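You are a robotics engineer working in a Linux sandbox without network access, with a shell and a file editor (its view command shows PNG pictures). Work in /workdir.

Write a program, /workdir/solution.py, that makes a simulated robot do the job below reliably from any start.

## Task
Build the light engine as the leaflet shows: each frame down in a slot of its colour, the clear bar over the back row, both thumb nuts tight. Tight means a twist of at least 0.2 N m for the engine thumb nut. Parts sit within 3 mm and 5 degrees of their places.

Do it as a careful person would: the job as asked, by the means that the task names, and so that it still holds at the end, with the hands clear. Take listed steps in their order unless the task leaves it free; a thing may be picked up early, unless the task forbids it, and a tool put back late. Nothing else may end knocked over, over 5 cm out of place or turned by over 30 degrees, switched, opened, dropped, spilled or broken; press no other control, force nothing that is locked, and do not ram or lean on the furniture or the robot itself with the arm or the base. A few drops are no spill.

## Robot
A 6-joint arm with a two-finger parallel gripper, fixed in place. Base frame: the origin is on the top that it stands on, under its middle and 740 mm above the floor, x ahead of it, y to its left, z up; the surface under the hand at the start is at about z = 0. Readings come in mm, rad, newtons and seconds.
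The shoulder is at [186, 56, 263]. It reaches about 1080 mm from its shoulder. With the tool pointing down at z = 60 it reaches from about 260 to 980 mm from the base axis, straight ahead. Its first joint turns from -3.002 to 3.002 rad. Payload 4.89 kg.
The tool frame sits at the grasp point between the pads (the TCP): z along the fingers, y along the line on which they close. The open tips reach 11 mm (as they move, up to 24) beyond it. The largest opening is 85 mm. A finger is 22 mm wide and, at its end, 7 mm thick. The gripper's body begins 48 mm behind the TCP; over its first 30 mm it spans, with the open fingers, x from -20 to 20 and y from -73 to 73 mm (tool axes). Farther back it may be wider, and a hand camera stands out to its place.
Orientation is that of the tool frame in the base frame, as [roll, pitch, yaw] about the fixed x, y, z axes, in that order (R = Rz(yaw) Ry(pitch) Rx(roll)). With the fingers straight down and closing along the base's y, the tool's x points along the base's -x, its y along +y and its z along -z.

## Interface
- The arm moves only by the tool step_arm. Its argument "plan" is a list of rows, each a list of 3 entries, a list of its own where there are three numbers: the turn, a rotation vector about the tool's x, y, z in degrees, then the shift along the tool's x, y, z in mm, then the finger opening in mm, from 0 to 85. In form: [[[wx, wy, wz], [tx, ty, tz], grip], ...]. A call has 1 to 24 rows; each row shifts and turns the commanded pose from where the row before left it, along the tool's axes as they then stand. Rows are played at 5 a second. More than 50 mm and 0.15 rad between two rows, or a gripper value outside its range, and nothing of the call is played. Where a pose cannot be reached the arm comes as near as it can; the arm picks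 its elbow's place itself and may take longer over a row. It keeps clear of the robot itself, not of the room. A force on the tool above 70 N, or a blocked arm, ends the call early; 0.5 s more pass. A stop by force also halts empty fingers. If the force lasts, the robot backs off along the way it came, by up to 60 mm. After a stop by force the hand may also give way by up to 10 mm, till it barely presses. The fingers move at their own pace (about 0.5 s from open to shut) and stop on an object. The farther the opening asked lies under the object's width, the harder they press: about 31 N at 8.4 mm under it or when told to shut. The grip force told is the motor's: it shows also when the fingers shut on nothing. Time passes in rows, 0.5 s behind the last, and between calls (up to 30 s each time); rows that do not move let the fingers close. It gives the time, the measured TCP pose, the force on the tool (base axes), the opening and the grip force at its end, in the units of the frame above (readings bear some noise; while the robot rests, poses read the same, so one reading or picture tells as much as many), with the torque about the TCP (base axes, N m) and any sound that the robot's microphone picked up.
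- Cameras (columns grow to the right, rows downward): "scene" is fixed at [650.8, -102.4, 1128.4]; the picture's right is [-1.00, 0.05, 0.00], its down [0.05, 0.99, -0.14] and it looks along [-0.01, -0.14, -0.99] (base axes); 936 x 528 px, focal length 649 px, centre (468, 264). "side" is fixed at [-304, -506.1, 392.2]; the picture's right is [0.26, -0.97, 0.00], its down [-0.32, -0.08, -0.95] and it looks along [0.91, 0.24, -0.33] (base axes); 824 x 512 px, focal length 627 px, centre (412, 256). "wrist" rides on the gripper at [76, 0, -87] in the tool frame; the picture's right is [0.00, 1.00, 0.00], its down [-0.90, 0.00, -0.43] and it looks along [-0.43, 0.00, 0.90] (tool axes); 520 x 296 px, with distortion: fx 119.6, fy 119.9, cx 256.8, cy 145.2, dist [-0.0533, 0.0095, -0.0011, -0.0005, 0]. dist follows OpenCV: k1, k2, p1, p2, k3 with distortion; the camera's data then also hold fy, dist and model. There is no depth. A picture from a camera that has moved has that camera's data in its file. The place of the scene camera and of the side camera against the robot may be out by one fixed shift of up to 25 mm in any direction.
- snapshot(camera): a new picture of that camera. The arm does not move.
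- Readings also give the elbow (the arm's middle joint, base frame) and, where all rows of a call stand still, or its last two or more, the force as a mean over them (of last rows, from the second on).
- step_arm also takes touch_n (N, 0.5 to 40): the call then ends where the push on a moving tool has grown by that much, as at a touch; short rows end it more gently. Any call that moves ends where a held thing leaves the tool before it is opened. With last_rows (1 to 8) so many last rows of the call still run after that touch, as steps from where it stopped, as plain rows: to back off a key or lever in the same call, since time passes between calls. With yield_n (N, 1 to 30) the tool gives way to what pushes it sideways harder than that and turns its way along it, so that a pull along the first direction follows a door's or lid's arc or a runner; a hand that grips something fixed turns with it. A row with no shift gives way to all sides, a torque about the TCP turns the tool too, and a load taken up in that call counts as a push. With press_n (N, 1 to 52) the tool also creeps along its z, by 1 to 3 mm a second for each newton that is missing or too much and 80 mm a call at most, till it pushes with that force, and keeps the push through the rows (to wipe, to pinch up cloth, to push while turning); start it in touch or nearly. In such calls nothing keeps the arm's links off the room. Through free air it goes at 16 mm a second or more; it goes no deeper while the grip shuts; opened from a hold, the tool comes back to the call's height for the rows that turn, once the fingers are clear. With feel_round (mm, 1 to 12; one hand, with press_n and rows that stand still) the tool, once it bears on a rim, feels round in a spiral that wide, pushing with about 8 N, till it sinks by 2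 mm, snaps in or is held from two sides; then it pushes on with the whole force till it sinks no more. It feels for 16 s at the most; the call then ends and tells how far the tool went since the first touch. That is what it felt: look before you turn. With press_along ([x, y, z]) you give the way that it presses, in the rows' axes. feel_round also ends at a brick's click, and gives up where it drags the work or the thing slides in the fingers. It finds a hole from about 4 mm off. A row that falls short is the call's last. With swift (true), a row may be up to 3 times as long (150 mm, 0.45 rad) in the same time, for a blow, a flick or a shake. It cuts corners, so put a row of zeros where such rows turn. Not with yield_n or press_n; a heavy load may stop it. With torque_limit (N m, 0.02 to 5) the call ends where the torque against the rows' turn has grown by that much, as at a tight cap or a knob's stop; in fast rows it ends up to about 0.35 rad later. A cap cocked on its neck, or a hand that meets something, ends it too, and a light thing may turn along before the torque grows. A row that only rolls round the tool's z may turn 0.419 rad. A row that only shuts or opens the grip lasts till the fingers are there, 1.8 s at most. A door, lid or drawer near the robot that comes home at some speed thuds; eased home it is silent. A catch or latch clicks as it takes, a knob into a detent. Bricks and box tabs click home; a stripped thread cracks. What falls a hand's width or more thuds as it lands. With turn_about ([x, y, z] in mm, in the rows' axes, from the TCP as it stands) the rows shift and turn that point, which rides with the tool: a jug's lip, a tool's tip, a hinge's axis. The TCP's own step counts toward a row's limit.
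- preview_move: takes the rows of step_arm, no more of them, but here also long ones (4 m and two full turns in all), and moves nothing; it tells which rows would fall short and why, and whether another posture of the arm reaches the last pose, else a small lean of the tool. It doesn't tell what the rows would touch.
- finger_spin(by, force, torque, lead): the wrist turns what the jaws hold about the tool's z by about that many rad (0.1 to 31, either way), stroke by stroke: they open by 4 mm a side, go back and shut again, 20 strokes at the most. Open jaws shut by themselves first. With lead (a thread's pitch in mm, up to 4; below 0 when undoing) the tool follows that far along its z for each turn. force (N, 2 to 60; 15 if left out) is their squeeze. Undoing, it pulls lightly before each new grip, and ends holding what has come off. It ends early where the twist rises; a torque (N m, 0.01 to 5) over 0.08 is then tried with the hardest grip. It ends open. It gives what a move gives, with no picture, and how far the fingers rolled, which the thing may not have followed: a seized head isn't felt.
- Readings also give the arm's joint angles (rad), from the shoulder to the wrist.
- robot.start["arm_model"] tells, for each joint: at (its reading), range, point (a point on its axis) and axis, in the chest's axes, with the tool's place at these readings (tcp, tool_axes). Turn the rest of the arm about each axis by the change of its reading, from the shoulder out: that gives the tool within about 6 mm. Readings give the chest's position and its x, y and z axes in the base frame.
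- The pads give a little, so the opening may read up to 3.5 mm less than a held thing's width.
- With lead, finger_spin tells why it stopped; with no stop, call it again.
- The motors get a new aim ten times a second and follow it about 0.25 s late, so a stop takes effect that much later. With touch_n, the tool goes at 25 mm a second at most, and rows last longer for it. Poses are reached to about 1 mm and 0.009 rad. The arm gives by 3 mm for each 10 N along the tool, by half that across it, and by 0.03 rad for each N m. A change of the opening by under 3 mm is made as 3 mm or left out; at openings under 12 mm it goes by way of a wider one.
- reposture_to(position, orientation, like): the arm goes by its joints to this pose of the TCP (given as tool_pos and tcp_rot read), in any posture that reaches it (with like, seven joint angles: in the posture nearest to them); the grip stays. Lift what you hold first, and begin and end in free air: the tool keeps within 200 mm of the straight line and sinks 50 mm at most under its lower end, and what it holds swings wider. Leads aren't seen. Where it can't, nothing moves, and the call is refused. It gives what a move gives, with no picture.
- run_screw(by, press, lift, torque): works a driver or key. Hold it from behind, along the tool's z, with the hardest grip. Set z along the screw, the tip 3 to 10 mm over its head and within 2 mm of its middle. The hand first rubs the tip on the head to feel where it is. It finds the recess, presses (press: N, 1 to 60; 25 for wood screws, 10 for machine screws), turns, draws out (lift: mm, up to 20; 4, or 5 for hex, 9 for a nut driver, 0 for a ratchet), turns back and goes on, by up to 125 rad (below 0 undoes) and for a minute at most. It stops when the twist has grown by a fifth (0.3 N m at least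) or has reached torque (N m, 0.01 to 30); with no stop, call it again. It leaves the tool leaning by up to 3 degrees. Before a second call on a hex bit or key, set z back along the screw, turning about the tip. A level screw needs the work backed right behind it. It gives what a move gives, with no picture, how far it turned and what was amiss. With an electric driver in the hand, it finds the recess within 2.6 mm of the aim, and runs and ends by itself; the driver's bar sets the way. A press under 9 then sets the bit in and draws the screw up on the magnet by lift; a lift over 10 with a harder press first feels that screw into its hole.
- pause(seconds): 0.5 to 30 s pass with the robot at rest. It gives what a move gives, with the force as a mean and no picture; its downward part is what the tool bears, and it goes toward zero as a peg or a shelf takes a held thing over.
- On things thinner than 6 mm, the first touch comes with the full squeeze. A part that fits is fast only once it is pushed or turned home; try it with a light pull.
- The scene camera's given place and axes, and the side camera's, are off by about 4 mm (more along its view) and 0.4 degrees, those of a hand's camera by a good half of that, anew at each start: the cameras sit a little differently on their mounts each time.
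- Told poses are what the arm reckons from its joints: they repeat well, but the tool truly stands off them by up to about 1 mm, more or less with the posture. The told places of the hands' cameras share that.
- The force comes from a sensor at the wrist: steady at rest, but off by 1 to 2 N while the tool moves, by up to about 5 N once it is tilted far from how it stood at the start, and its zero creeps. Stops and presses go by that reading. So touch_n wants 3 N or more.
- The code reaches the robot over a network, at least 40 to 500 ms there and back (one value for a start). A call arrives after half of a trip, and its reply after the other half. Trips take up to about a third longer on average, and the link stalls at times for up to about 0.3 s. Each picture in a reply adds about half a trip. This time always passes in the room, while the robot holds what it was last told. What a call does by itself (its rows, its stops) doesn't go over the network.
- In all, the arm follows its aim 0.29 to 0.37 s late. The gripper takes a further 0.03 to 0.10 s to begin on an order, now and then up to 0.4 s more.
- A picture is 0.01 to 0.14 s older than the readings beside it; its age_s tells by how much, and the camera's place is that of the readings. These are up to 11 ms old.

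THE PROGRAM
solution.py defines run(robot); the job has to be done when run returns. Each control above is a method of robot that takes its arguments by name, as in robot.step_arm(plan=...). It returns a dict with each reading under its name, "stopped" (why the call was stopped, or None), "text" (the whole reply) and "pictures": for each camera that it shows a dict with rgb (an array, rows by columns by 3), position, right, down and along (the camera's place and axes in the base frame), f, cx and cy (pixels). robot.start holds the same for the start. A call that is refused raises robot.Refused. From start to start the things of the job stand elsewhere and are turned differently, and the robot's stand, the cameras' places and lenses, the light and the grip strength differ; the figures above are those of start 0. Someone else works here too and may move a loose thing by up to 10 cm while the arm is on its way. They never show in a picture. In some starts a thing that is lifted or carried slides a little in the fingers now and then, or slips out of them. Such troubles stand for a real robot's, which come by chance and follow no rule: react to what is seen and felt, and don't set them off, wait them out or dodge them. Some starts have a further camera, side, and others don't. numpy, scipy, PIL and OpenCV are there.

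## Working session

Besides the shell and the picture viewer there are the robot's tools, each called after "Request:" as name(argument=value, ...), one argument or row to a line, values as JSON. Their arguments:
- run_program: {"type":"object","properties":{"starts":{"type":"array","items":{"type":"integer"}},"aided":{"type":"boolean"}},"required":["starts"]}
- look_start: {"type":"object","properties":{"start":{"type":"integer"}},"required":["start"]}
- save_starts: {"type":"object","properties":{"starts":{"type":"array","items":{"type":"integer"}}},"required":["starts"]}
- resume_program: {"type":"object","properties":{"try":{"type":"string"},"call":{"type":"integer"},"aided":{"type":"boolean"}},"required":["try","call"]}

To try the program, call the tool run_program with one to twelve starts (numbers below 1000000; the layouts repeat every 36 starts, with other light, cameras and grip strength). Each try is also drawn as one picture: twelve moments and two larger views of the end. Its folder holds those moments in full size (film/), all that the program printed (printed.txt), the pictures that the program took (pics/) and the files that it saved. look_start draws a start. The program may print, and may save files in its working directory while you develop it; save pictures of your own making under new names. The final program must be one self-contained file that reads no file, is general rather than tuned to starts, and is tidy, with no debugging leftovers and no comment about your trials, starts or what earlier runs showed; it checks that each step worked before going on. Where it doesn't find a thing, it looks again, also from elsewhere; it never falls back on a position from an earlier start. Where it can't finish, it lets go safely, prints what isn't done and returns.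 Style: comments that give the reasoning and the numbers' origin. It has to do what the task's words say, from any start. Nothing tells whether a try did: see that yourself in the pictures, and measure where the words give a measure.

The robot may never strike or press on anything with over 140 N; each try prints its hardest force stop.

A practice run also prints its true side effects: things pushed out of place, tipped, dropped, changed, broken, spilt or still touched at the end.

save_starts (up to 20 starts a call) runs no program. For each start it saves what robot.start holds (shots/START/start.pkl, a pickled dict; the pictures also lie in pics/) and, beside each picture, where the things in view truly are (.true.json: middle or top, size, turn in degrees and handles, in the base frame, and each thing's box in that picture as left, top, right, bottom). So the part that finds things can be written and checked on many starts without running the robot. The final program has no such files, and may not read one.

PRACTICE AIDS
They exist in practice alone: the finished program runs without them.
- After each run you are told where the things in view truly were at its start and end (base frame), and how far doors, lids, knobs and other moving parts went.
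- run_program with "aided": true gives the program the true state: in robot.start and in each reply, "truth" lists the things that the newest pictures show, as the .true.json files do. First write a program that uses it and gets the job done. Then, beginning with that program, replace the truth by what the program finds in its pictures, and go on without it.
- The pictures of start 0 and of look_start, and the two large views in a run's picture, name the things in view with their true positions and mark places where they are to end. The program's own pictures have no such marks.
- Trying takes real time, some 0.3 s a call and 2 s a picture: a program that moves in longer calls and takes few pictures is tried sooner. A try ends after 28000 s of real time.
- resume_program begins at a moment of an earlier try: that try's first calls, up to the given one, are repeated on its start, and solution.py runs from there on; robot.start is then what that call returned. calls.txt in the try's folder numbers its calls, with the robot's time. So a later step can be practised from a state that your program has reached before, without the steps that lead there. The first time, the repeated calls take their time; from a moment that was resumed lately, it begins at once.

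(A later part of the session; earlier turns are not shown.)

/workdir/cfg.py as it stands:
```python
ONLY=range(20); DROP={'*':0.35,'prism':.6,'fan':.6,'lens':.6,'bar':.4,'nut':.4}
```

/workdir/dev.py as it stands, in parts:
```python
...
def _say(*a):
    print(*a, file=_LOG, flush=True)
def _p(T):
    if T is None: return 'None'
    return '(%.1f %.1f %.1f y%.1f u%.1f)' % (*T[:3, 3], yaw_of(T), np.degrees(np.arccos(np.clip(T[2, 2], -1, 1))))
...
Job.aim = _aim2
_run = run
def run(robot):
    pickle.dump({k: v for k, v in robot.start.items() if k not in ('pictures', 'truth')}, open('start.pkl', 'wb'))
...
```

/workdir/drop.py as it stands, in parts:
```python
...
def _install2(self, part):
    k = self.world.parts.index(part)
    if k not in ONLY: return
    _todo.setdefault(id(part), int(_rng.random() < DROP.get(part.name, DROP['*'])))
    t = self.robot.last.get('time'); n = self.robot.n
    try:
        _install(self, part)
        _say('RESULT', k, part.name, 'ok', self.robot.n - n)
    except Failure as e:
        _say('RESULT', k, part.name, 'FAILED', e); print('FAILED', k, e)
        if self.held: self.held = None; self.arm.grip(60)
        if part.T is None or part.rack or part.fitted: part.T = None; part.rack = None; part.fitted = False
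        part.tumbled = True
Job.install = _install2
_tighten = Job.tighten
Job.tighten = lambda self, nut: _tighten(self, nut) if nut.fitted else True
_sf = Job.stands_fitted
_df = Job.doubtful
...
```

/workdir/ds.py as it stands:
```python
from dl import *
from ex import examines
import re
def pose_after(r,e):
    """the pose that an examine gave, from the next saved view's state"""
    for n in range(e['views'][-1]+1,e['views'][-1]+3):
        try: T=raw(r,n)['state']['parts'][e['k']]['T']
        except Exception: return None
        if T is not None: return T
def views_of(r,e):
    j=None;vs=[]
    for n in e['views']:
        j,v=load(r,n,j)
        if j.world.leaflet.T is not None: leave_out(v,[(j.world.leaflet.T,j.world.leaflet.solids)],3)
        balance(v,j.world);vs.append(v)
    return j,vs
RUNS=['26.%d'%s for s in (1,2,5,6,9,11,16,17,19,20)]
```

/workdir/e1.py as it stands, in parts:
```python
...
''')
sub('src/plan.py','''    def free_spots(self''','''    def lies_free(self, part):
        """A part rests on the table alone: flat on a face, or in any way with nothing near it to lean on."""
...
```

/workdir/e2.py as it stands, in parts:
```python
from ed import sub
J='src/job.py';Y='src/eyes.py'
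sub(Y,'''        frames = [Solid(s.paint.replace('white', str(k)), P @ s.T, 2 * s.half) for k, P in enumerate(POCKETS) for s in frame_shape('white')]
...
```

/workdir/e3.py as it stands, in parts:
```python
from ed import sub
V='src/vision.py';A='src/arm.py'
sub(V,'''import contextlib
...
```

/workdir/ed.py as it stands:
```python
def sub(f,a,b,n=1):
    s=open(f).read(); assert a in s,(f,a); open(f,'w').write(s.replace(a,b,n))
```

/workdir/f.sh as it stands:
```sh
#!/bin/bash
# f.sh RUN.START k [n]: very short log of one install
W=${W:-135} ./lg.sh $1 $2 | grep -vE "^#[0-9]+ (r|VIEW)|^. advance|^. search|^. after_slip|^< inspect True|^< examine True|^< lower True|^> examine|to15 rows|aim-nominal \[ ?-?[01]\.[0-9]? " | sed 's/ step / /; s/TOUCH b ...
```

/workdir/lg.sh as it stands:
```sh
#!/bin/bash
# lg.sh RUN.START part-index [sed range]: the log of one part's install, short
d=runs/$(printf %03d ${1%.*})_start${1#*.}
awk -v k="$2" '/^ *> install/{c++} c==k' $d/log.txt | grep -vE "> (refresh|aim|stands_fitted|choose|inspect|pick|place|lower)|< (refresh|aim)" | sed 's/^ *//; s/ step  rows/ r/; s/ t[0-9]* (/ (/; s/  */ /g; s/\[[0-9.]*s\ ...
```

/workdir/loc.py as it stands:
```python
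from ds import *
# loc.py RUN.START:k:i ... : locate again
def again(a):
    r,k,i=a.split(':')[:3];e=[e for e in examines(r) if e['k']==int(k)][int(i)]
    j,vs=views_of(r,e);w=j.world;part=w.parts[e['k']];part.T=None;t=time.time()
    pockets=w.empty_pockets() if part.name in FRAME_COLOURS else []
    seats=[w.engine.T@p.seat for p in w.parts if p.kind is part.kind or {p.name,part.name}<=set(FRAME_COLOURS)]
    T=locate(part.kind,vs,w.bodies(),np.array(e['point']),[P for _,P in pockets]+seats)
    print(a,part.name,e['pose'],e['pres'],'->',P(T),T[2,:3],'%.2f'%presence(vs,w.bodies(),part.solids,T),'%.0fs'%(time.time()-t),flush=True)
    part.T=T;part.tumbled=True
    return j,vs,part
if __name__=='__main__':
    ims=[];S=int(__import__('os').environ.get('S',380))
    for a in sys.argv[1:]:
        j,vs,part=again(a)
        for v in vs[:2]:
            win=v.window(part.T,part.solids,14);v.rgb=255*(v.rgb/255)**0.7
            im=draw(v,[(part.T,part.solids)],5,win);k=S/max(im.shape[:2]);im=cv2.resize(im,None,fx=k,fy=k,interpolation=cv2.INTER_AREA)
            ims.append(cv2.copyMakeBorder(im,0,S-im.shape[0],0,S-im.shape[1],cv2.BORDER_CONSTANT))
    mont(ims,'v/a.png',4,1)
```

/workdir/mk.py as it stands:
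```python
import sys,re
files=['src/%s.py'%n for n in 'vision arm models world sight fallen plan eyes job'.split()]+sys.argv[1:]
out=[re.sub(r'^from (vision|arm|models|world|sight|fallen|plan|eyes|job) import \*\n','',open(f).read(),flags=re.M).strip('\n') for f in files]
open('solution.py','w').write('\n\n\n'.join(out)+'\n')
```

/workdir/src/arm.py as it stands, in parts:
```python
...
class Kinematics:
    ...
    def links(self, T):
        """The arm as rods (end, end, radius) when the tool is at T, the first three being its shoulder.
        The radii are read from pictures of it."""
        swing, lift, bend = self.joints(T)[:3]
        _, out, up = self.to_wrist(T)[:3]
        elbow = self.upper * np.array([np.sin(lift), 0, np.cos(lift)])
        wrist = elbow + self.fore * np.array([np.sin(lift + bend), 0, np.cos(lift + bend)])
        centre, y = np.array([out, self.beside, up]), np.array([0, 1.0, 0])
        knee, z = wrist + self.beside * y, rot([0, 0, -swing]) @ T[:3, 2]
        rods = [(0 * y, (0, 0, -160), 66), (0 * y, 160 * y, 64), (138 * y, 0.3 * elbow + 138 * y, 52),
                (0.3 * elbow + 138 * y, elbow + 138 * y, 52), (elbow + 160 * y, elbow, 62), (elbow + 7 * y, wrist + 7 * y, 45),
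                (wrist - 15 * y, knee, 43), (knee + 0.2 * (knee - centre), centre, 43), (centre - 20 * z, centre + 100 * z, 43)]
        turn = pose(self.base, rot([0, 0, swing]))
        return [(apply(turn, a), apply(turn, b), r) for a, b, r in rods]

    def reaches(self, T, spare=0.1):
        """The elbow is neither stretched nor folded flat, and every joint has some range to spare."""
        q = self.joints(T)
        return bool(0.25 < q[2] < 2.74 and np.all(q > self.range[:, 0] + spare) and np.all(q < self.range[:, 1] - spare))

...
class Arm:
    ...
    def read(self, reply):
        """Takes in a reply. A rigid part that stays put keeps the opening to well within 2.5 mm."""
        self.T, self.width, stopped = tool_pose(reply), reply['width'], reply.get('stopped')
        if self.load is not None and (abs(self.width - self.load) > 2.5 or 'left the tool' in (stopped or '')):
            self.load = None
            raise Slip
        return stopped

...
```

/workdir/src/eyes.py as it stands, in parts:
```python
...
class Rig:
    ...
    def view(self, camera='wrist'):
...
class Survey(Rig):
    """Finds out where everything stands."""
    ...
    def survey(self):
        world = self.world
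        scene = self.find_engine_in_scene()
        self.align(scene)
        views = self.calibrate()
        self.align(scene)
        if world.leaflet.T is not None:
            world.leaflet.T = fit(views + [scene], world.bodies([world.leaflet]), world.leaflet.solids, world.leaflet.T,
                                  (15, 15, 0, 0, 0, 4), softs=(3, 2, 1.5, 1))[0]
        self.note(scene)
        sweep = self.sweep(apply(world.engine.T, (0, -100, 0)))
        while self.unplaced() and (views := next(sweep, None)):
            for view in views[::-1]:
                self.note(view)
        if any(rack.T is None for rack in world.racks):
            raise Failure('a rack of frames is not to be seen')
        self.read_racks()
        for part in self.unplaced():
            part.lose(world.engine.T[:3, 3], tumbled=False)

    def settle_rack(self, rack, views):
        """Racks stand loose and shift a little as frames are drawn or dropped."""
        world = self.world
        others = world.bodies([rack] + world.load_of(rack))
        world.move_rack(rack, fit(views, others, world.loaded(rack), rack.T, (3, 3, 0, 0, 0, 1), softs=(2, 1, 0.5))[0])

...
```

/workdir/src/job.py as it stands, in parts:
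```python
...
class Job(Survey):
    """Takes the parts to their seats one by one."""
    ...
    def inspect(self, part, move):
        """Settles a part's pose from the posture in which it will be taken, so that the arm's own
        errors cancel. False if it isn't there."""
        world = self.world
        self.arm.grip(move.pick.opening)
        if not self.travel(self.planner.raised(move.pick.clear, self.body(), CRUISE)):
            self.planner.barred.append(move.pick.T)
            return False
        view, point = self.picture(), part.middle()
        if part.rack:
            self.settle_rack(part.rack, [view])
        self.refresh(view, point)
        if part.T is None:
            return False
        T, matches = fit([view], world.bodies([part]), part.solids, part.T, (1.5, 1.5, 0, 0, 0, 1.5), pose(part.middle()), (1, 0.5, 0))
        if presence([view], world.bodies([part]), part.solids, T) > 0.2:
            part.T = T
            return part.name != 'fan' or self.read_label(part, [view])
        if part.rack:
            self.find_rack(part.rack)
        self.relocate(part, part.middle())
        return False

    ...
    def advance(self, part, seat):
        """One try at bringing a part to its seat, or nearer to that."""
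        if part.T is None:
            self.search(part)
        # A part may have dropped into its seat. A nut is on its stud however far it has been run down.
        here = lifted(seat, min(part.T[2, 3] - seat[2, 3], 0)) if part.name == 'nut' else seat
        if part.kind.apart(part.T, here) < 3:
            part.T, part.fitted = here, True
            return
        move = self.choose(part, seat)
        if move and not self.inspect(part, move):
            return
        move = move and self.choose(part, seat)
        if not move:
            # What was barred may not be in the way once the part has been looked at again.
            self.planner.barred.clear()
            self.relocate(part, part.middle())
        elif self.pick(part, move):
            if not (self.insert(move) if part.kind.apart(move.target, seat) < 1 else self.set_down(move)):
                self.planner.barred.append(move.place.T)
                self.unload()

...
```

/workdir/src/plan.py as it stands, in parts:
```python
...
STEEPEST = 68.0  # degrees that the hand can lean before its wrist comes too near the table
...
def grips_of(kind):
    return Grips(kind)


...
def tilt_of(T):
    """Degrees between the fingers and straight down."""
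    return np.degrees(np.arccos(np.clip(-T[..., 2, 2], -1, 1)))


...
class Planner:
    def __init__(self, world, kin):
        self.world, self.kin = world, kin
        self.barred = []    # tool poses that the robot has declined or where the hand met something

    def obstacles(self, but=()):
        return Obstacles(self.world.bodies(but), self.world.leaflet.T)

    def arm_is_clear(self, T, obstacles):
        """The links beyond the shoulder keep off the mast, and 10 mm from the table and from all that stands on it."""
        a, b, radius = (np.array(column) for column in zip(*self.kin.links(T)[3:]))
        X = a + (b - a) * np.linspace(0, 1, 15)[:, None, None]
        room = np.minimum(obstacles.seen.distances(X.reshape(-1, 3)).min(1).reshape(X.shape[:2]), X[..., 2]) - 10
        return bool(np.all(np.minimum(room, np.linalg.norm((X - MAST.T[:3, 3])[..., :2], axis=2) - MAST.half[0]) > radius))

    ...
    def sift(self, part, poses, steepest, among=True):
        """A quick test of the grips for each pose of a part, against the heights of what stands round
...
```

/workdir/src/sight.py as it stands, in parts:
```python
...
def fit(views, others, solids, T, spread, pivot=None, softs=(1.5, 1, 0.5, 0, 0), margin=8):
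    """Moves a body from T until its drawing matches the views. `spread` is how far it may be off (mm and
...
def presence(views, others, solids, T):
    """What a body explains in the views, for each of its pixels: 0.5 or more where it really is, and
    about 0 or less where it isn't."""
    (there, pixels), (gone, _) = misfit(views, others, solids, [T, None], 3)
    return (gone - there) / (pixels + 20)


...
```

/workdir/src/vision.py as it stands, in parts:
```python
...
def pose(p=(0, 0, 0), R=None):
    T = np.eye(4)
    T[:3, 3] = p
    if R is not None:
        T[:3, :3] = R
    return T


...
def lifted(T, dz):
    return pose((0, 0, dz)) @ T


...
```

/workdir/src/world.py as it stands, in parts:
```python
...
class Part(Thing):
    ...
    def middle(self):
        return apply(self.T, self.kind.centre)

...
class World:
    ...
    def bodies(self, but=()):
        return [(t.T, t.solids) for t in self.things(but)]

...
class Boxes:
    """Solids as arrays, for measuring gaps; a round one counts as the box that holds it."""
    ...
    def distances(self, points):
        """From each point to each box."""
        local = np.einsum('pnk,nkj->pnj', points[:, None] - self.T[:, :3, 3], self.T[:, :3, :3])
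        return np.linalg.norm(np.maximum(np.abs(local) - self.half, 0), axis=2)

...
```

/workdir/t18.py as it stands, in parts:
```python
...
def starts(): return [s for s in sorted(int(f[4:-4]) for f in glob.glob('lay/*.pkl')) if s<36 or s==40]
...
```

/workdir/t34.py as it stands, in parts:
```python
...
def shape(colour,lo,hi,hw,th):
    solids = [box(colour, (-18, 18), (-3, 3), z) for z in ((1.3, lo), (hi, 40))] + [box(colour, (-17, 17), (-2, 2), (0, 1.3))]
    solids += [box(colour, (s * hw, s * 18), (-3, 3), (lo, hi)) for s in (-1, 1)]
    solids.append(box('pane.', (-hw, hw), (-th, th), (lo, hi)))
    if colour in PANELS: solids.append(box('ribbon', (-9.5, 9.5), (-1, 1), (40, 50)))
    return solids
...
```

Request:
run_program(
  starts=[18,32,33,37],
)

```text
start 18: the program ran to its end; ended at 1228 s after 547 calls; force stops 0; side effects: none; picture: runs/027_start18/film.png
truly, at the start (base frame, mm): relay lens middle [255.0, -408.0, 26.0], turned -3.0 degrees; red picture panel middle [257.0, -372.0, 31.0], turned -3.0 degrees; fold mirror middle [259.0, -336.0, 26.0], turned -3.0 degrees; purple dichroic mirror middle [261.0, -300.0, 26.0], turned -3.0 degrees; fold mirror middle [262.0, -264.0, 26.0], turned -3.0 degrees; relay lens middle [264.0, -229.0, 26.0], turned -3.0 degrees; green picture panel middle [266.0, -193.0, 31.0], turned -3.0 degrees; lens array middle [754.0, -377.0, 26.0], turned -2.0 degrees; fold mirror middle [755.0, -341.0, 26.0], turned -2.0 degrees; blue picture panel middle [756.0, -305.0, 31.0], turned -2.0 degrees; polarising plate middle [757.0, -269.0, 26.0], turned -2.0 degrees; yellow dichroic mirror middle [758.0, -233.0, 26.0], turned -2.0 degrees; lens array middle [760.0, -197.0, 26.0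], turned -2.0 degrees; condenser lens middle [761.0, -161.0, 26.0], turned -2.0 degrees; combining prism middle [191.0, -300.0, 17.0], turned 83.0 degrees; flanged zoom lens middle [982.0, -274.0, 24.0], turned -173.0 degrees
truly, at the end (base frame, mm): relay lens middle [371.0, -232.0, 32.0], turned 0.0 degrees; red picture panel middle [413.0, -270.0, 37.0], turned 90.0 degrees; fold mirror middle [371.0, -270.0, 32.0], turned -45.0 degrees; purple dichroic mirror middle [447.0, -194.0, 32.0], turned 45.0 degrees; fold mirror middle [523.0, -270.0, 32.0], turned 45.0 degrees; relay lens middle [409.0, -194.0, 32.0], turned 90.0 degrees; green picture panel middle [447.0, -236.0, 37.0], turned 0.0 degrees; lens array middle [611.0, -194.0, 32.0], turned 90.0 degrees; fold mirror middle [371.0, -194.0, 32.0], turned 45.0 degrees; blue picture panel middle [481.0, -270.0, 37.0], turned -90.0 degrees; polarising plate middle [585.0, -193.0, 32.0], turned -90.0 degrees; yellow dichroic mirror middle [523.0, -194.0, 32.0], turned 45.0 degrees; lens array middle [637.0, -193.0, 32.0], turned -90.0 degrees; condenser lens middle [559.0, -193.0, 32.0], turned -90.0 degrees; combining prism middle [447.0, -270.0, 29.0], turned 90.0 degrees; flanged zoom lens middle [982.0, -274.0, 24.0], turned -173.0 degrees
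Not done, as the lens part does not go into its place; not fitted: lens, bar, nut, nut; thumb nuts tight: 0 of 2.

start 32: the program ran to its end; ended at 1078 s after 524 calls; force stops 0; side effects: none; picture: runs/027_start32/film.png
truly, at the start (base frame, mm): relay lens middle [200.0, -385.0, 26.0], turned -5.0 degrees; red picture panel middle [203.0, -349.0, 31.0], turned -5.0 degrees; fold mirror middle [206.0, -313.0, 26.0], turned -5.0 degrees; purple dichroic mirror middle [208.0, -277.0, 26.0], turned -5.0 degrees; fold mirror middle [211.0, -242.0, 26.0], turned -5.0 degrees; relay lens middle [214.0, -206.0, 26.0], turned -5.0 degrees; green picture panel middle [217.0, -170.0, 31.0], turned -5.0 degrees; lens array middle [700.0, -460.0, 26.0], turned -9.0 degrees; fold mirror middle [706.0, -424.0, 26.0], turned -9.0 degrees; blue picture panel middle [711.0, -389.0, 31.0], turned -9.0 degrees; polarising plate middle [717.0, -353.0, 26.0], turned -9.0 degrees; yellow dichroic mirror middle [722.0, -318.0, 26.0], turned -9.0 degrees; lens array middle [728.0, -282.0, 26.0], turned -9.0 degrees; condenser lens middle [733.0, -246.0, 26.0], turned -9.0 degrees; combining prism middle [187.0, -463.0, 17.0], turned -148.0 degrees; flanged zoom lens middle [868.0, -264.0, 24.0], turned 86.0 degrees
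truly, at the end (base frame, mm): relay lens middle [322.0, -232.0, 32.0], turned 0.0 degrees; red picture panel middle [364.0, -270.0, 37.0], turned 90.0 degrees; fold mirror middle [322.0, -270.0, 32.0], turned -45.0 degrees; purple dichroic mirror middle [398.0, -194.0, 32.0], turned 45.0 degrees; fold mirror middle [474.0, -270.0, 32.0], turned 45.0 degrees; relay lens middle [360.0, -194.0, 32.0], turned 90.0 degrees; green picture panel middle [398.0, -236.0, 37.0], turned 0.0 degrees; lens array middle [588.0, -194.0, 32.0], turned 90.0 degrees; fold mirror middle [322.0, -194.0, 32.0], turned 45.0 degrees; blue picture panel middle [432.0, -270.0, 37.0], turned -90.0 degrees; polarising plate middle [536.0, -194.0, 32.0], turned -90.0 degrees; yellow dichroic mirror middle [474.0, -194.0, 32.0], turned 45.0 degrees; lens array middle [562.0, -194.0, 32.0], turned -90.0 degrees; condenser lens middle [510.0, -194.0, 32.0], turned -90.0 degrees; combining prism middle [398.0, -270.0, 29.0], turned -90.0 degrees; flanged zoom lens middle [398.0, -334.0, 36.0], turned 0.0 degrees
Done: every part is in its place and both thumb nuts are tight.

start 33: the program ran to its end; ended at 1205 s after 622 calls; force stops 0; side effects: none; picture: runs/027_start33/film.png
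truly, at the start (base frame, mm): relay lens middle [342.0, -445.0, 26.0], turned 20.0 degrees; red picture panel middle [329.0, -411.0, 31.0], turned 20.0 degrees; fold mirror middle [317.0, -377.0, 26.0], turned 20.0 degrees; purple dichroic mirror middle [304.0, -344.0, 26.0], turned 20.0 degrees; fold mirror middle [292.0, -310.0, 26.0], turned 20.0 degrees; relay lens middle [279.0, -276.0, 26.0], turned 20.0 degrees; green picture panel middle [267.0, -242.0, 31.0], turned 20.0 degrees; lens array middle [791.0, -372.0, 26.0], turned 3.0 degrees; fold mirror middle [790.0, -336.0, 26.0], turned 3.0 degrees; blue picture panel middle [788.0, -300.0, 31.0], turned 3.0 degrees; polarising plate middle [786.0, -264.0, 26.0], turned 3.0 degrees; yellow dichroic mirror middle [785.0, -229.0, 26.0], turned 3.0 degrees; lens array middle [783.0, -193.0, 26.0], turned 3.0 degrees; condenser lens middle [781.0, -157.0, 26.0], turned 3.0 degrees; combining prism middle [155.0, -239.0, 17.0], turned 106.0 degrees; flanged zoom lens middle [842.0, -455.0, 24.0], turned -134.0 degrees
truly, at the end (base frame, mm): relay lens middle [422.0, -232.0, 32.0], turned 0.0 degrees; red picture panel middle [463.0, -270.0, 37.0], turned 90.0 degrees; fold mirror middle [422.0, -270.0, 32.0], turned -45.0 degrees; purple dichroic mirror middle [498.0, -194.0, 32.0], turned 45.0 degrees; fold mirror middle [574.0, -270.0, 32.0], turned 45.0 degrees; relay lens middle [460.0, -193.0, 32.0], turned 90.0 degrees; green picture panel middle [498.0, -236.0, 37.0], turned 0.0 degrees; lens array middle [687.0, -194.0, 32.0], turned 90.0 degrees; fold mirror middle [421.0, -194.0, 32.0], turned 45.0 degrees; blue picture panel middle [532.0, -270.0, 37.0], turned -90.0 degrees; polarising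 plate middle [636.0, -194.0, 32.0], turned 90.0 degrees; yellow dichroic mirror middle [574.0, -194.0, 32.0], turned 45.0 degrees; lens array middle [662.0, -193.0, 32.0], turned -90.0 degrees; condenser lens middle [610.0, -194.0, 32.0], turned -90.0 degrees; combining prism middle [498.0, -270.0, 29.0], turned -180.0 degrees; flanged zoom lens middle [498.0, -334.0, 36.0], turned 0.0 degrees
Done: every part is in its place and both thumb nuts are tight.

start 37: the program ran to its end; ended at 1458 s after 689 calls; force stops 0; side effects: none; picture: runs/027_start37/film.png
truly, at the start (base frame, mm): relay lens middle [331.0, -393.0, 26.0], turned -2.0 degrees; red picture panel middle [333.0, -357.0, 31.0], turned -2.0 degrees; fold mirror middle [335.0, -321.0, 26.0], turned -2.0 degrees; purple dichroic mirror middle [336.0, -285.0, 26.0], turned -2.0 degrees; fold mirror middle [338.0, -249.0, 26.0], turned -2.0 degrees; relay lens middle [339.0, -213.0, 26.0], turned -2.0 degrees; green picture panel middle [341.0, -177.0, 31.0], turned -2.0 degrees; lens array middle [851.0, -323.0, 26.0], turned -17.0 degrees; fold mirror middle [862.0, -288.0, 26.0], turned -17.0 degrees; blue picture panel middle [873.0, -254.0, 31.0], turned -17.0 degrees; polarising plate middle [884.0, -220.0, 26.0], turned -17.0 degrees; yellow dichroic mirror middle [894.0, -185.0, 26.0], turned -17.0 degrees; lens array middle [905.0, -151.0, 26.0], turned -17.0 degrees; condenser lens middle [916.0, -117.0, 26.0], turned -17.0 degrees; combining prism middle [133.0, -241.0, 17.0], turned 76.0 degrees; flanged zoom lens middle [1030.0, -72.0, 24.0], turned -134.0 degrees
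truly, at the end (base frame, mm): relay lens middle [510.0, -94.0, 32.0], turned 90.0 degrees; red picture panel middle [514.0, -170.0, 37.0], turned -90.0 degrees; fold mirror middle [624.0, -170.0, 32.0], turned 44.0 degrees; purple dichroic mirror middle [548.0, -94.0, 32.0], turned 45.0 degrees; fold mirror middle [472.0, -170.0, 32.0], turned -45.0 degrees; relay lens middle [472.0, -132.0, 32.0], turned 0.0 degrees; green picture panel middle [548.0, -136.0, 37.0], turned 0.0 degrees; lens array middle [738.0, -94.0, 32.0], turned -90.0 degrees; fold mirror middle [472.0, -94.0, 32.0], turned 45.0 degrees; blue picture panel middle [582.0, -170.0, 37.0], turned -90.0 degrees; polarising plate middle [686.0, -94.0, 32.0], turned -90.0 degrees; yellow dichroic mirror middle [624.0, -94.0, 32.0], turned 45.0 degrees; lens array middle [712.0, -94.0, 32.0], turned -89.0 degrees; condenser lens middle [660.0, -94.0, 32.0], turned -90.0 degrees; combining prism middle [548.0, -170.0, 29.0], turned 90.0 degrees; flanged zoom lens middle [548.0, -234.0, 36.0], turned 0.0 degrees
Done: every part is in its place and both thumb nuts are tight.
```

```bash
cd /workdir; ./f.sh 27.18 17 30; grep -h "leaflet\|< survey" runs/027_start18/log.txt | head
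```

```text
> install <lens (983 -273 0 y-173 u0)>
< choose None 
> relocate <lens (983 -273 0 y-173 u0)> [ 983 -273 24. ]
= presence (981 -273 0 y-173 u0) 2.60
< relocate None 
< choose None 
> relocate <lens (981 -273 0 y-173 u0)> [ 981 -273 24. ]
= presence (981 -273 0 y-173 u0) 2.58
< relocate None 
< choose None 
> relocate <lens (981 -273 0 y-173 u0)> [ 981 -273 24. ]
= presence (981 -273 0 y-173 u0) 2.61
< relocate None 
< choose None 
> relocate <lens (981 -273 0 y-173 u0)> [ 981 -273 24. ]
= presence (981 -273 0 y-173 u0) 2.61
< relocate None 
< choose None 
> relocate <lens (981 -273 0 y-173 u0)> [ 981 -273 24. ]
= presence (981 -273 0 y-173 u0) 2.57
< relocate None 
< choose None 
> relocate <lens (981 -273 0 y-173 u0)> [ 981 -273 24. ]
= presence (981 -273 0 y-173 u0) 2.57
< relocate None 
< choose None 
> relocate <lens (981 -273 0 y-173 u0)> [ 981 -273 24. ]
= presence (981 -273 0 y-173 u0) 2.54
< relocate None 
< choose None 
< survey None [18.7s]
```

View /workdir/runs/027_start18/film.png

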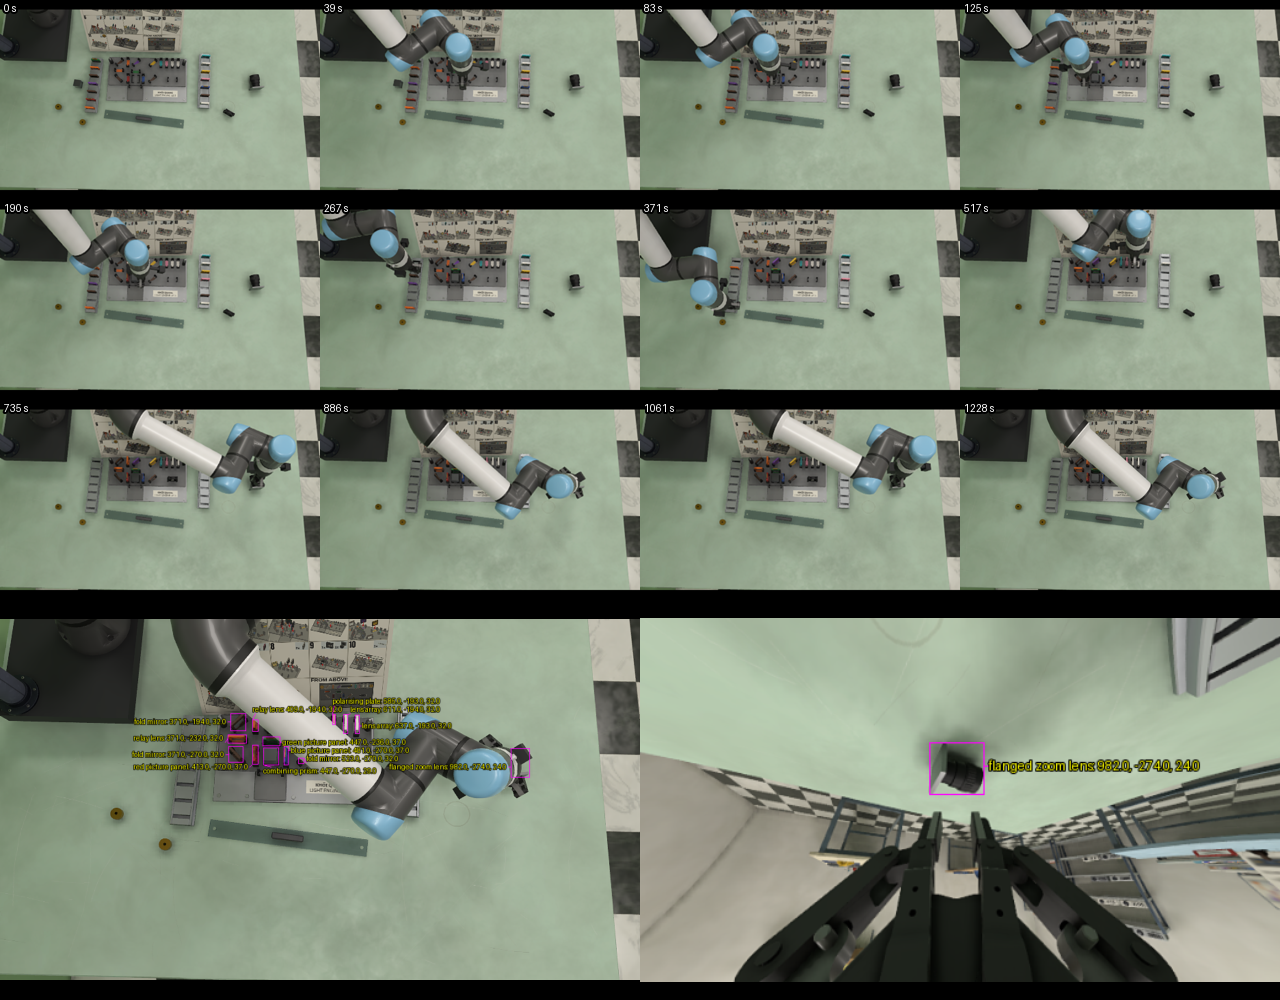

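```bash
cd /workdir; export OMP_NUM_THREADS=1 OPENBLAS_NUM_THREADS=1; ls runs/027_start18/film | head -30 | tr '\n' ' '; python3 - <<'E'
import cv2,glob,numpy as np
out=[]
for s in (18,32):
    f=sorted(glob.glob('runs/027_start%d/film/*scene*'%s)) or sorted(glob.glob('runs/027_start%d/film/*'%s))
    a=cv2.imread(f[0]);b=cv2.imread(f[6 if s==18 else -1]);print(a.shape)
    g=np.dstack([cv2.cvtColor(a,cv2.COLOR_BGR2GRAY)]*2+[cv2.cvtColor(b,cv2.COLOR_BGR2GRAY)])
    out.append(g[:g.shape[0]//2])
cv2.imwrite('v/a.png',np.vstack(out))
E
cat > t40.py <<'E'
from loc import *
j,vs,part=again('27.18:16:0');pl=j.planner;k=j.kin;ob=pl.obstacles([part]);print('leaflet',P(j.world.leaflet.T),k.base)
g=grips_of(part.kind);starts,ups=pl.sift(part,[part.T],STEEPEST);rows=[]
for s,q in zip(*np.nonzero(np.isfinite(ups))):
    T=starts[s]@g.G[q]
    if k.reaches(T) and k.reaches(lifted(T,45)):
        d=[ob.seen.distances(a+(b-a)*np.linspace(0,1,15)[:,None]).min()-r for a,b,r in k.links(T)[3:]]
        rows.append((min(d),np.argmin(d),g.width[q],tilt_of(T),g.cost[q]))
rows=np.array(rows);print(len(rows))
for lo in range(0,70,10):
    r=rows[(rows[:,3]>=lo)&(rows[:,3]<lo+10)]
    if len(r): print(lo,len(r),r[np.argmax(r[:,0])])
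E
timeout 300 python3 t40.py
```

```text
00_0s.png 01_39s.png 02_83s.png 03_125s.png 04_190s.png 05_267s.png 06_371s.png 07_517s.png 08_735s.png 09_886s.png 10_1061s.png 11_1228s.png (400, 640, 3)
(400, 640, 3)
27.18:16:0 lens (981.5 -273.6 0.0 y-173.6 u0.0) 2.6 -> (981.5 -273.6 0.0 y-173.6 u0.0) [0. 0. 1.] 2.60 24s
leaflet (436.8 -131.5 -0.0 y2.3 u0.0) [ 59.   0. 263.]
2390
10 112 [ 5.06  0.    6.   15.    4.18]
20 250 [10.74  0.    6.   30.    3.79]
30 744 [ 8.64  0.    6.   37.5   3.8 ]
40 592 [ 4.76  0.    6.   45.    3.62]
50 606 [-1.27  0.    6.   52.5   3.69]
60 86 [-20.78   0.     6.    67.5    4.06]
```

View /workdir/v/a.png

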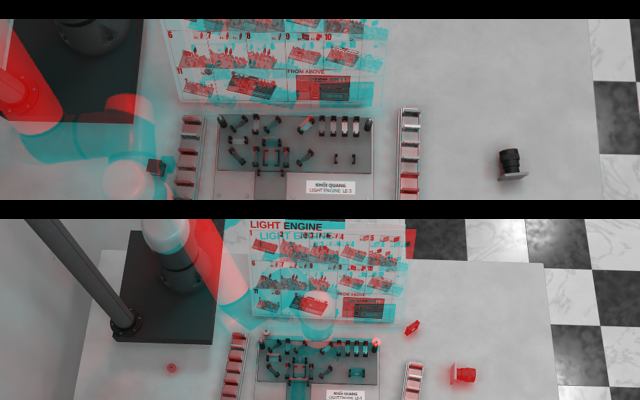

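```bash
cd /workdir; export OMP_NUM_THREADS=1 OPENBLAS_NUM_THREADS=1
python3 - <<'E'
from ed import sub
sub('src/arm.py','(0.3 * elbow + 138 * y, elbow + 138 * y, 52)','(0.3 * elbow + 138 * y, elbow + 138 * y, 47)')
F='src/plan.py';J='src/job.py';Y='src/eyes.py'
sub(F,'''        self.barred = []    # tool poses that the robot has declined or where the hand met something
''','''        self.start_afresh()

    def start_afresh(self, room=10.0):
        self.barred = []    # tool poses that the robot has declined or where the hand met something
        self.room = room    # what the arm's links keep free round them
''')
sub(F,'''keep off the mast, and 10 mm from the table and from all that stands on it."""''','''keep off the mast, and their room from the table and from all that stands on it."""''')
sub(F,"X[..., 2]) - 10\n","X[..., 2]) - self.room\n")
sub(J,'''            # What was barred may not be in the way once the part has been looked at again.
            self.planner.barred.clear()
''','''            # What was barred may not be in the way once the part has been looked at again, and a far
            # part may be within reach only if the upper arm passes closer over the leaflet.
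            self.planner.start_afresh(self.planner.room / 2)
''')
sub(J,'''        self.planner.barred.clear()
        for _ in range(16):''','''        self.planner.start_afresh()
        self.watch_leaflet()
        for _ in range(16):''')
sub(Y,'''        if world.leaflet.T is not None:
            world.leaflet.T = fit(views + [scene], world.bodies([world.leaflet]), world.leaflet.solids, world.leaflet.T,
                                  (15, 15, 0, 0, 0, 4), softs=(3, 2, 1.5, 1))[0]
''','''        if world.leaflet.T is not None:
            self.settle_leaflet(views + [scene])
''')
sub(Y,'''    def settle_rack(self, rack, views):''','''    def settle_leaflet(self, views):
        leaflet = self.world.leaflet
        leaflet.T = fit(views, self.world.bodies([leaflet]), leaflet.solids, leaflet.T, (15, 15, 0, 0, 0, 4), softs=(4, 3, 2, 1.5, 1))[0]

    def watch_leaflet(self):
        """The shoulder sweeps a circle of 210 mm whatever the hand does. A leaflet that stands within it
        gets pushed aside a little, and the hand has to keep off it where it is now."""
        leaflet = self.world.leaflet
        if leaflet.T is not None and Boxes([(leaflet.T, leaflet.solids)]).distances(self.kin.base[None]).min() < 220:
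            self.settle_leaflet([self.view('scene')])

    def settle_rack(self, rack, views):''')
sub('dev.py',"_run = run\n","""_sl = Survey.settle_leaflet
def _sl2(self, views):
    _sl(self, views); _say('= leaflet', _p(self.world.leaflet.T))
Survey.settle_leaflet = _sl2
_run = run
""")
E
for s in 32 33 37; do grep -cE "after_slip$|> after_slip" runs/027_start$s/log.txt; grep -E "stands_fitted False|< (enter|pick|inspect|insert|tighten) False|choose None|NOROUTE|preview|doubtful" runs/027_start$s/log.txt | sed 's/^ *//' | cut -c1-100 | sort | uniq -c | cut -c1-150; done; ./f.sh 27.37 17 40
```

```text
0
      1 < doubtful [] [3.9s]
      1 < doubtful [] [5.7s]
      2 > doubtful [<prism (398.6 -270.3 12.0 y90.0 u0.0)> <red (364.6 -270.3 12.0 y90.0 u0.0)> <green (398.
0
      1 < doubtful [] [3.2s]
      1 < doubtful [] [5.9s]
      1 < pick False [10.2s]
      1 < pick False [27.1s]
      1 < stands_fitted False [0.8s]
      2 > doubtful [<prism (498.3 -270.3 12.0 y0.2 u0.0)> <red (464.3 -270.4 12.0 y90.2 u0.0)> <green (498.2
1
      1 < doubtful [] [3.3s]
      1 < doubtful [] [6.1s]
      1 < inspect False [0.4s]
      2 > doubtful [<prism (548.6 -169.5 12.0 y-179.8 u0.0)> <red (514.6 -169.6 12.0 y90.2 u0.0)> <green (54
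> install <lens (1027 -70 0 y-137 u0)>
< choose Move(w6 (1026 -110 61 y-137 u142) o20 -> (577 -205 73 y0 u142) o20 engine) 
< inspect False 
= spot {<lens None>:(941 -49 0 y-132 u0)}
< choose Move(w40 (938 -46 31 y138 u165) o54 -> (548 -238 43 y-89 u165) o54 engine) 
= presence (941 -48 0 y-131 u0) 1.94
#568 to5 (937 -45 31 y138 u164) F [ 1 -0 1.6] w54 
< pick True 
> insert Move(w40 (937 -45 31 y138 u165) o54 -> (548 -238 43 y-89 u165) o54 engine)
> enter (548 -237 44 y-89 u164) 21.00
#577 to6 (547 -237 70 y-89 u164) F [0 0. 0. ] w39 
#578 to8 (548 -238 43 y-89 u164) F [ 0 -0 1.9] w39 STOP 22: T
< enter True 
< stands_fitted True 
< insert True 
< install None 
> recheck [<prism (548 -169 12 y-179 u0)> <red (514 -169 12 y90 u0)> <green (548 -135 12 y-179 u0)> <blue
> doubtful [<prism (548 -169 12 y-179 u0)> <red (514 -169 12 y90 u0)> <green (548 -135 12 y-179 u0)> <blu
< stands_fitted True 
< stands_fitted True 
< stands_fitted True 
< stands_fitted True 
< stands_fitted True 
< stands_fitted True 
< stands_fitted True 
< stands_fitted True 
< stands_fitted True 
< stands_fitted True 
< stands_fitted True 
< stands_fitted True 
< stands_fitted True 
< stands_fitted True 
< stands_fitted True 
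< stands_fitted True 
< stands_fitted True 
< doubtful [] 
< recheck None 
```

```bash
cd /workdir; awk '/^ *> install/{c++} /pick False|stands_fitted False/{print c}' runs/027_start33/log.txt | uniq | while read k; do W=150 ./f.sh 27.33 $k 40; done
```

```text
> install <prism (157 -241 0 y108 u0)>
< choose Move(w30 (158 -245 44 y-72 u165) o44 -> (502 -270 56 y0 u165) o44 engine) 
= presence (165 -197 0 y111 u0) 0.93
#39 to5 (196 -187 58 y21 u142) F [0 1 3.1] w44 STOP 10: T
> relocate <prism (165 -197 0 y111 u0)> [ 165 -197 17.2]
= presence (179 -177 0 y112 u0) 3.37
< relocate None 
< pick False 
< choose Move(w30 (191 -207 32 y112 u135) o44 -> (233 -560 32 y112 u135) o44 table) 
= presence (179 -178 0 y111 u0) 2.22
#63 to5 (190 -207 27 y112 u134) F [ 1 -0 -1.1] w44 
< pick True 
> set_down Move(w30 (191 -207 27 y111 u135) o44 -> (233 -560 27 y111 u135) o44 table)
#71 to6 (231 -560 32 y113 u137) F [ 1. 0. -1.5] w30 
#72 to4 (231 -560 28 y113 u136) F [ 1 0 -1.5] w30 STOP 7: T
> release int64
> relocate <prism None> [ 219 -531 17.5]
= presence (220 -531 -0 y-68 u0) 2.34
< relocate None 
< release None 
< set_down True 
< choose Move(w30 (220 -531 35 y21 u180) o44 -> (498 -270 47 y90 u180) o44 engine) 
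= presence (220 -531 -0 y-68 u0) 2.61
#96 to5 (220 -531 35 y21 u179) F [0. 0. 0.] w44 
< pick True 
> insert Move(w30 (220 -531 35 y21 u180) o44 -> (498 -270 47 y90 u180) o44 engine)
> enter (498 -270 48 y90 u179) 8.00
#104 to6 (497 -269 61 y90 u179) F [ 0. 0. -0.1] w30 
#105 to8 (497 -269 47 y90 u179) F [-0 0 0.8] w30 STOP 12: T
< enter True 
< stands_fitted True 
< insert True 
< install None 
> install <bar (564 -464 -0 y-179 u0)>
< choose Move(w14 (564 -464 30 y0 u180) o28 -> (550 -194 82 y0 u180) o28 engine) 
= presence (566 -464 0 y-179 u0) 1.14
#498 to5 (567 -464 29 y0 u179) F [ 0 -0 0.5] w28 
< pick True 
> insert Move(w14 (566 -464 30 y1 u180) o28 -> (550 -194 82 y0 u180) o28 engine)
> enter (550 -194 83 y0 u179) 18.50
#506 to6 (550 -195 107 y0 u179) F [ 0 -0 -0.9] w14 
#507 to8 (551 -195 91 y0 u179) F [ 0 -0 0.1] w14 STOP 16: T
#508 to8 (551 -195 91 y0 u179) F [ 0 -0 0.2] w14 STOP 4: T
< enter True 
< stands_fitted False 
> relocate <bar (550 -194 52 y-179 u0)> [ 550 -194 63. ]
= presence (548 -194 62 y0 u0) 0.74
< relocate None 
< insert True 
< choose Move(w14 (548 -194 92 y-179 u180) o28 -> (550 -194 82 y-179 u180) o28 engine) 
= presence (549 -194 62 y0 u0) 0.26
#530 to5 (550 -194 92 y-179 u179) F [ 0 -0 -0.2] w28 
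> relocate <bar None> [ 549 -194 72.5]
= presence (549 -193 52 y-0 u0) 0.83
< relocate None 
< pick False 
< install None 
> fasten <nut (158 -287 -0 y7 u0)>
```

```bash
cd /workdir; python3 - <<'E'
from ed import sub
sub('src/job.py','''        if presence([view], world.bodies([part]), part.solids, T) > 0.2:''','''        # One view among the guides is weaker evidence than the three close ones by which a fallen part was found.
        if presence([view], world.bodies([part]), part.solids, T) > (0 if part.tumbled else 0.2):''')
sub('src/job.py',"T, matches = fit([view], world.bodies([part]), part.solids, part.T, (1.5, 1.5, 0, 0, 0, 1.5), pose(part.middle()), (1, 0.5, 0))","T = fit([view], world.bodies([part]), part.solids, part.T, (1.5, 1.5, 0, 0, 0, 1.5), pose(part.middle()), (1, 0.5, 0))[0]")
s=open('drop.py').read()
s=s.replace('''_tighten = Job.tighten
Job.tighten = lambda self, nut: _tighten(self, nut) if nut.fitted else True
''','''_tighten = Job.tighten
Job.tighten = lambda self, nut: _tighten(self, nut) if nut.fitted else True
''')
# a part that the test gives up stays an obstacle where it is known to lie
s=s.replace("        if part.T is None or part.rack or part.fitted: part.T = None; part.rack = None; part.fitted = False\n","        part.fitted = False\n")
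open('drop.py','w').write(s)
E
echo "ONLY=range(20); DROP={'*':0.3,'brown':.45,'white':.45,'prism':.6,'fan':.8,'lens':.8,'bar':.6,'nut':.5}" > cfg.py; python3 mk.py dev.py drop.py cfg.py
```

```text
(no output)
```

Request:
run_program(
  starts=[54,8,13,22],
)

```text
start 54: the program ran to its end; ended at 4037 s after 2070 calls; force stops 0; side effects: none; picture: runs/028_start54/film.png
truly, at the start (base frame, mm): relay lens middle [255.0, -408.0, 26.0], turned -3.0 degrees; red picture panel middle [257.0, -372.0, 31.0], turned -3.0 degrees; fold mirror middle [259.0, -336.0, 26.0], turned -3.0 degrees; purple dichroic mirror middle [261.0, -300.0, 26.0], turned -3.0 degrees; fold mirror middle [262.0, -264.0, 26.0], turned -3.0 degrees; relay lens middle [264.0, -229.0, 26.0], turned -3.0 degrees; green picture panel middle [266.0, -193.0, 31.0], turned -3.0 degrees; lens array middle [754.0, -377.0, 26.0], turned -2.0 degrees; fold mirror middle [755.0, -341.0, 26.0], turned -2.0 degrees; blue picture panel middle [756.0, -305.0, 31.0], turned -2.0 degrees; polarising plate middle [757.0, -269.0, 26.0], turned -2.0 degrees; yellow dichroic mirror middle [758.0, -233.0, 26.0], turned -2.0 degrees; lens array middle [760.0, -197.0, 26.0], turned -2.0 degrees; condenser lens middle [761.0, -161.0, 26.0], turned -2.0 degrees; combining prism middle [191.0, -300.0, 17.0], turned 83.0 degrees; flanged zoom lens middle [982.0, -274.0, 24.0], turned -173.0 degrees
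truly, at the end (base frame, mm): relay lens middle [371.0, -232.0, 32.0], turned 0.0 degrees; red picture panel middle [429.0, -393.0, 3.0], turned -92.0 degrees; fold mirror middle [371.0, -269.0, 32.0], turned -46.0 degrees; purple dichroic mirror middle [447.0, -194.0, 32.0], turned 45.0 degrees; fold mirror middle [523.0, -270.0, 32.0], turned -135.0 degrees; relay lens middle [409.0, -194.0, 32.0], turned 89.0 degrees; green picture panel middle [447.0, -237.0, 37.0], turned 0.0 degrees; lens array middle [622.0, -240.0, 15.0], turned -40.0 degrees; fold mirror middle [370.0, -194.0, 32.0], turned 45.0 degrees; blue picture panel middle [481.0, -270.0, 37.0], turned -90.0 degrees; polarising plate middle [585.0, -194.0, 32.0], turned -89.0 degrees; yellow dichroic mirror middle [523.0, -194.0, 32.0], turned 45.0 degrees; lens array middle [637.0, -194.0, 32.0], turned -90.0 degrees; condenser lens middle [559.0, -194.0, 32.0], turned 90.0 degrees; combining prism middle [447.0, -269.0, 29.0], turned 90.0 degrees; flanged zoom lens middle [446.0, -334.0, 36.0], turned 0.0 degrees
FAILED 1 the red part does not go into its place
FAILED 13 the white part does not go into its place
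FAILED 17 the bar part does not go into its place
Done: every part is in its place and both thumb nuts are tight.

start 8: the program ran to its end; ended at 2467 s after 1259 calls; force stops 0; side effects: none; picture: runs/028_start8/film.png
truly, at the start (base frame, mm): relay lens middle [783.0, 395.0, 26.0], turned -138.0 degrees; red picture panel middle [808.0, 369.0, 31.0], turned -138.0 degrees; fold mirror middle [832.0, 342.0, 26.0], turned -138.0 degrees; purple dichroic mirror middle [856.0, 315.0, 26.0], turned -138.0 degrees; fold mirror middle [880.0, 288.0, 26.0], turned -138.0 degrees; relay lens middle [904.0, 261.0, 26.0], turned -138.0 degrees; green picture panel middle [928.0, 235.0, 31.0], turned -138.0 degrees; lens array middle [426.0, 82.0, 26.0], turned -133.0 degrees; fold mirror middle [452.0, 58.0, 26.0], turned -133.0 degrees; blue picture panel middle [479.0, 33.0, 31.0], turned -133.0 degrees; polarising plate middle [505.0, 9.0, 26.0], turned -133.0 degrees; yellow dichroic mirror middle [532.0, -16.0, 26.0], turned -133.0 degrees; lens array middle [558.0, -40.0, 26.0], turned -133.0 degrees; condenser lens middle [584.0, -65.0, 26.0], turned -133.0 degrees; combining prism middle [794.0, 551.0, 17.0], turned 36.0 degrees; flanged zoom lens middle [537.0, -161.0, 24.0], turned -70.0 degrees
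truly, at the end (base frame, mm): relay lens middle [811.0, 166.0, 32.0], turned 135.0 degrees; red picture panel middle [784.0, 246.0, 37.0], turned 0.0 degrees; fold mirror middle [676.0, 139.0, 32.0], turned 90.0 degrees; purple dichroic mirror middle [783.0, 138.0, 32.0], turned -90.0 degrees; fold mirror middle [754.0, 217.0, 32.0], turned 135.0 degrees; relay lens middle [810.0, 220.0, 32.0], turned -135.0 degrees; green picture panel middle [754.0, 168.0, 37.0], turned -135.0 degrees; lens array middle [649.0, 5.0, 32.0], turned 136.0 degrees; fold mirror middle [837.0, 193.0, 32.0], turned -90.0 degrees; blue picture panel middle [706.0, 169.0, 37.0], turned 135.0 degrees; polarising plate middle [686.0, 41.0, 32.0], turned -45.0 degrees; yellow dichroic mirror middle [729.0, 85.0, 32.0], turned -90.0 degrees; lens array middle [667.0, 23.0, 32.0], turned -45.0 degrees; condenser lens middle [704.0, 59.0, 32.0], turned -45.0 degrees; combining prism middle [730.0, 192.0, 29.0], turned 45.0 degrees; flanged zoom lens middle [684.0, 237.0, 36.0], turned -135.0 degrees
Done: every part is in its place and both thumb nuts are tight.

start 13: the program ran to its end; ended at 3069 s after 1395 calls; force stops 0; side effects: none; picture: runs/028_start13/film.png
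truly, at the start (base frame, mm): relay lens middle [861.0, -232.0, 26.0], turned -174.0 degrees; red picture panel middle [865.0, -267.0, 31.0], turned -174.0 degrees; fold mirror middle [868.0, -303.0, 26.0], turned -174.0 degrees; purple dichroic mirror middle [872.0, -339.0, 26.0], turned -174.0 degrees; fold mirror middle [876.0, -375.0, 26.0], turned -174.0 degrees; relay lens middle [880.0, -411.0, 26.0], turned -174.0 degrees; green picture panel middle [883.0, -446.0, 31.0], turned -174.0 degrees; lens array middle [376.0, -140.0, 26.0], turned 174.0 degrees; fold mirror middle [372.0, -175.0, 26.0], turned 174.0 degrees; blue picture panel middle [368.0, -211.0, 31.0], turned 174.0 degrees; polarising plate middle [364.0, -247.0, 26.0], turned 174.0 degrees; yellow dichroic mirror middle [360.0, -283.0, 26.0], turned 174.0 degrees; lens array middle [356.0, -319.0, 26.0], turned 174.0 degrees; condenser lens middle [352.0, -354.0, 26.0], turned 174.0 degrees; combining prism middle [910.0, -32.0, 17.0], turned -154.0 degrees; flanged zoom lens middle [207.0, -122.0, 24.0], turned -136.0 degrees
truly, at the end (base frame, mm): relay lens middle [690.0, -356.0, 32.0], turned 90.0 degrees; red picture panel middle [686.0, -280.0, 37.0], turned 90.0 degrees; fold mirror middle [576.0, -280.0, 32.0], turned -135.0 degrees; purple dichroic mirror middle [652.0, -356.0, 32.0], turned -135.0 degrees; fold mirror middle [728.0, -280.0, 32.0], turned 135.0 degrees; relay lens middle [728.0, -318.0, 32.0], turned -180.0 degrees; green picture panel middle [652.0, -314.0, 37.0], turned 1.0 degrees; lens array middle [451.0, -309.0, 32.0], turned 107.0 degrees; fold mirror middle [728.0, -356.0, 32.0], turned -135.0 degrees; blue picture panel middle [618.0, -280.0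, 37.0], turned 90.0 degrees; polarising plate middle [514.0, -356.0, 32.0], turned -91.0 degrees; yellow dichroic mirror middle [576.0, -356.0, 32.0], turned -135.0 degrees; lens array middle [488.0, -356.0, 32.0], turned 90.0 degrees; condenser lens middle [540.0, -356.0, 32.0], turned -90.0 degrees; combining prism middle [652.0, -280.0, 29.0], turned -180.0 degrees; flanged zoom lens middle [652.0, -216.0, 36.0], turned 180.0 degrees
FAILED 14 the white part does not go into its place
Done: every part is in its place and both thumb nuts are tight.

start 22: the program ran to its end; ended at 2573 s after 1384 calls; force stops 1, the hardest at 70 N; side effects: none; picture: runs/028_start22/film.png
truly, at the start (base frame, mm): relay lens middle [374.0, -250.0, 26.0], turned 5.0 degrees; red picture panel middle [371.0, -214.0, 31.0], turned 5.0 degrees; fold mirror middle [368.0, -178.0, 26.0], turned 5.0 degrees; purple dichroic mirror middle [365.0, -142.0, 26.0], turned 5.0 degrees; fold mirror middle [362.0, -107.0, 26.0], turned 5.0 degrees; relay lens middle [359.0, -71.0, 26.0], turned 5.0 degrees; green picture panel middle [357.0, -35.0, 31.0], turned 5.0 degrees; lens array middle [873.0, -275.0, 26.0], turned -5.0 degrees; fold mirror middle [876.0, -239.0, 26.0], turned -5.0 degrees; blue picture panel middle [878.0, -203.0, 31.0], turned -5.0 degrees; polarising plate middle [881.0, -167.0, 26.0], turned -5.0 degrees; yellow dichroic mirror middle [884.0, -131.0, 26.0], turned -5.0 degrees; lens array middle [887.0, -96.0, 26.0], turned -5.0 degrees; condenser lens middle [890.0, -60.0, 26.0], turned -5.0 degrees; combining prism middle [324.0, -387.0, 17.0], turned -123.0 degrees; flanged zoom lens middle [1026.0, -210.0, 24.0], turned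 -80.0 degrees
truly, at the end (base frame, mm): relay lens middle [509.0, -94.0, 32.0], turned -90.0 degrees; red picture panel middle [513.0, -169.0, 37.0], turned 90.0 degrees; fold mirror middle [623.0, -169.0, 32.0], turned -135.0 degrees; purple dichroic mirror middle [547.0, -93.0, 32.0], turned 45.0 degrees; fold mirror middle [471.0, -169.0, 32.0], turned -45.0 degrees; relay lens middle [471.0, -132.0, 32.0], turned 0.0 degrees; green picture panel middle [547.0, -136.0, 37.0], turned 0.0 degrees; lens array middle [711.0, -93.0, 32.0], turned 90.0 degrees; fold mirror middle [471.0, -94.0, 32.0], turned 45.0 degrees; blue picture panel middle [581.0, -170.0, 37.0], turned -90.0 degrees; polarising plate middle [685.0, -93.0, 32.0], turned -90.0 degrees; yellow dichroic mirror middle [623.0, -93.0, 32.0], turned 46.0 degrees; lens array middle [737.0, -93.0, 32.0], turned -90.0 degrees; condenser lens middle [659.0, -93.0, 32.0], turned -90.0 degrees; combining prism middle [547.0, -170.0, 29.0], turned -90.0 degrees; flanged zoom lens middle [548.0, -233.0, 36.0], turned 1.0 degrees
Done: every part is in its place and both thumb nuts are tight.
```

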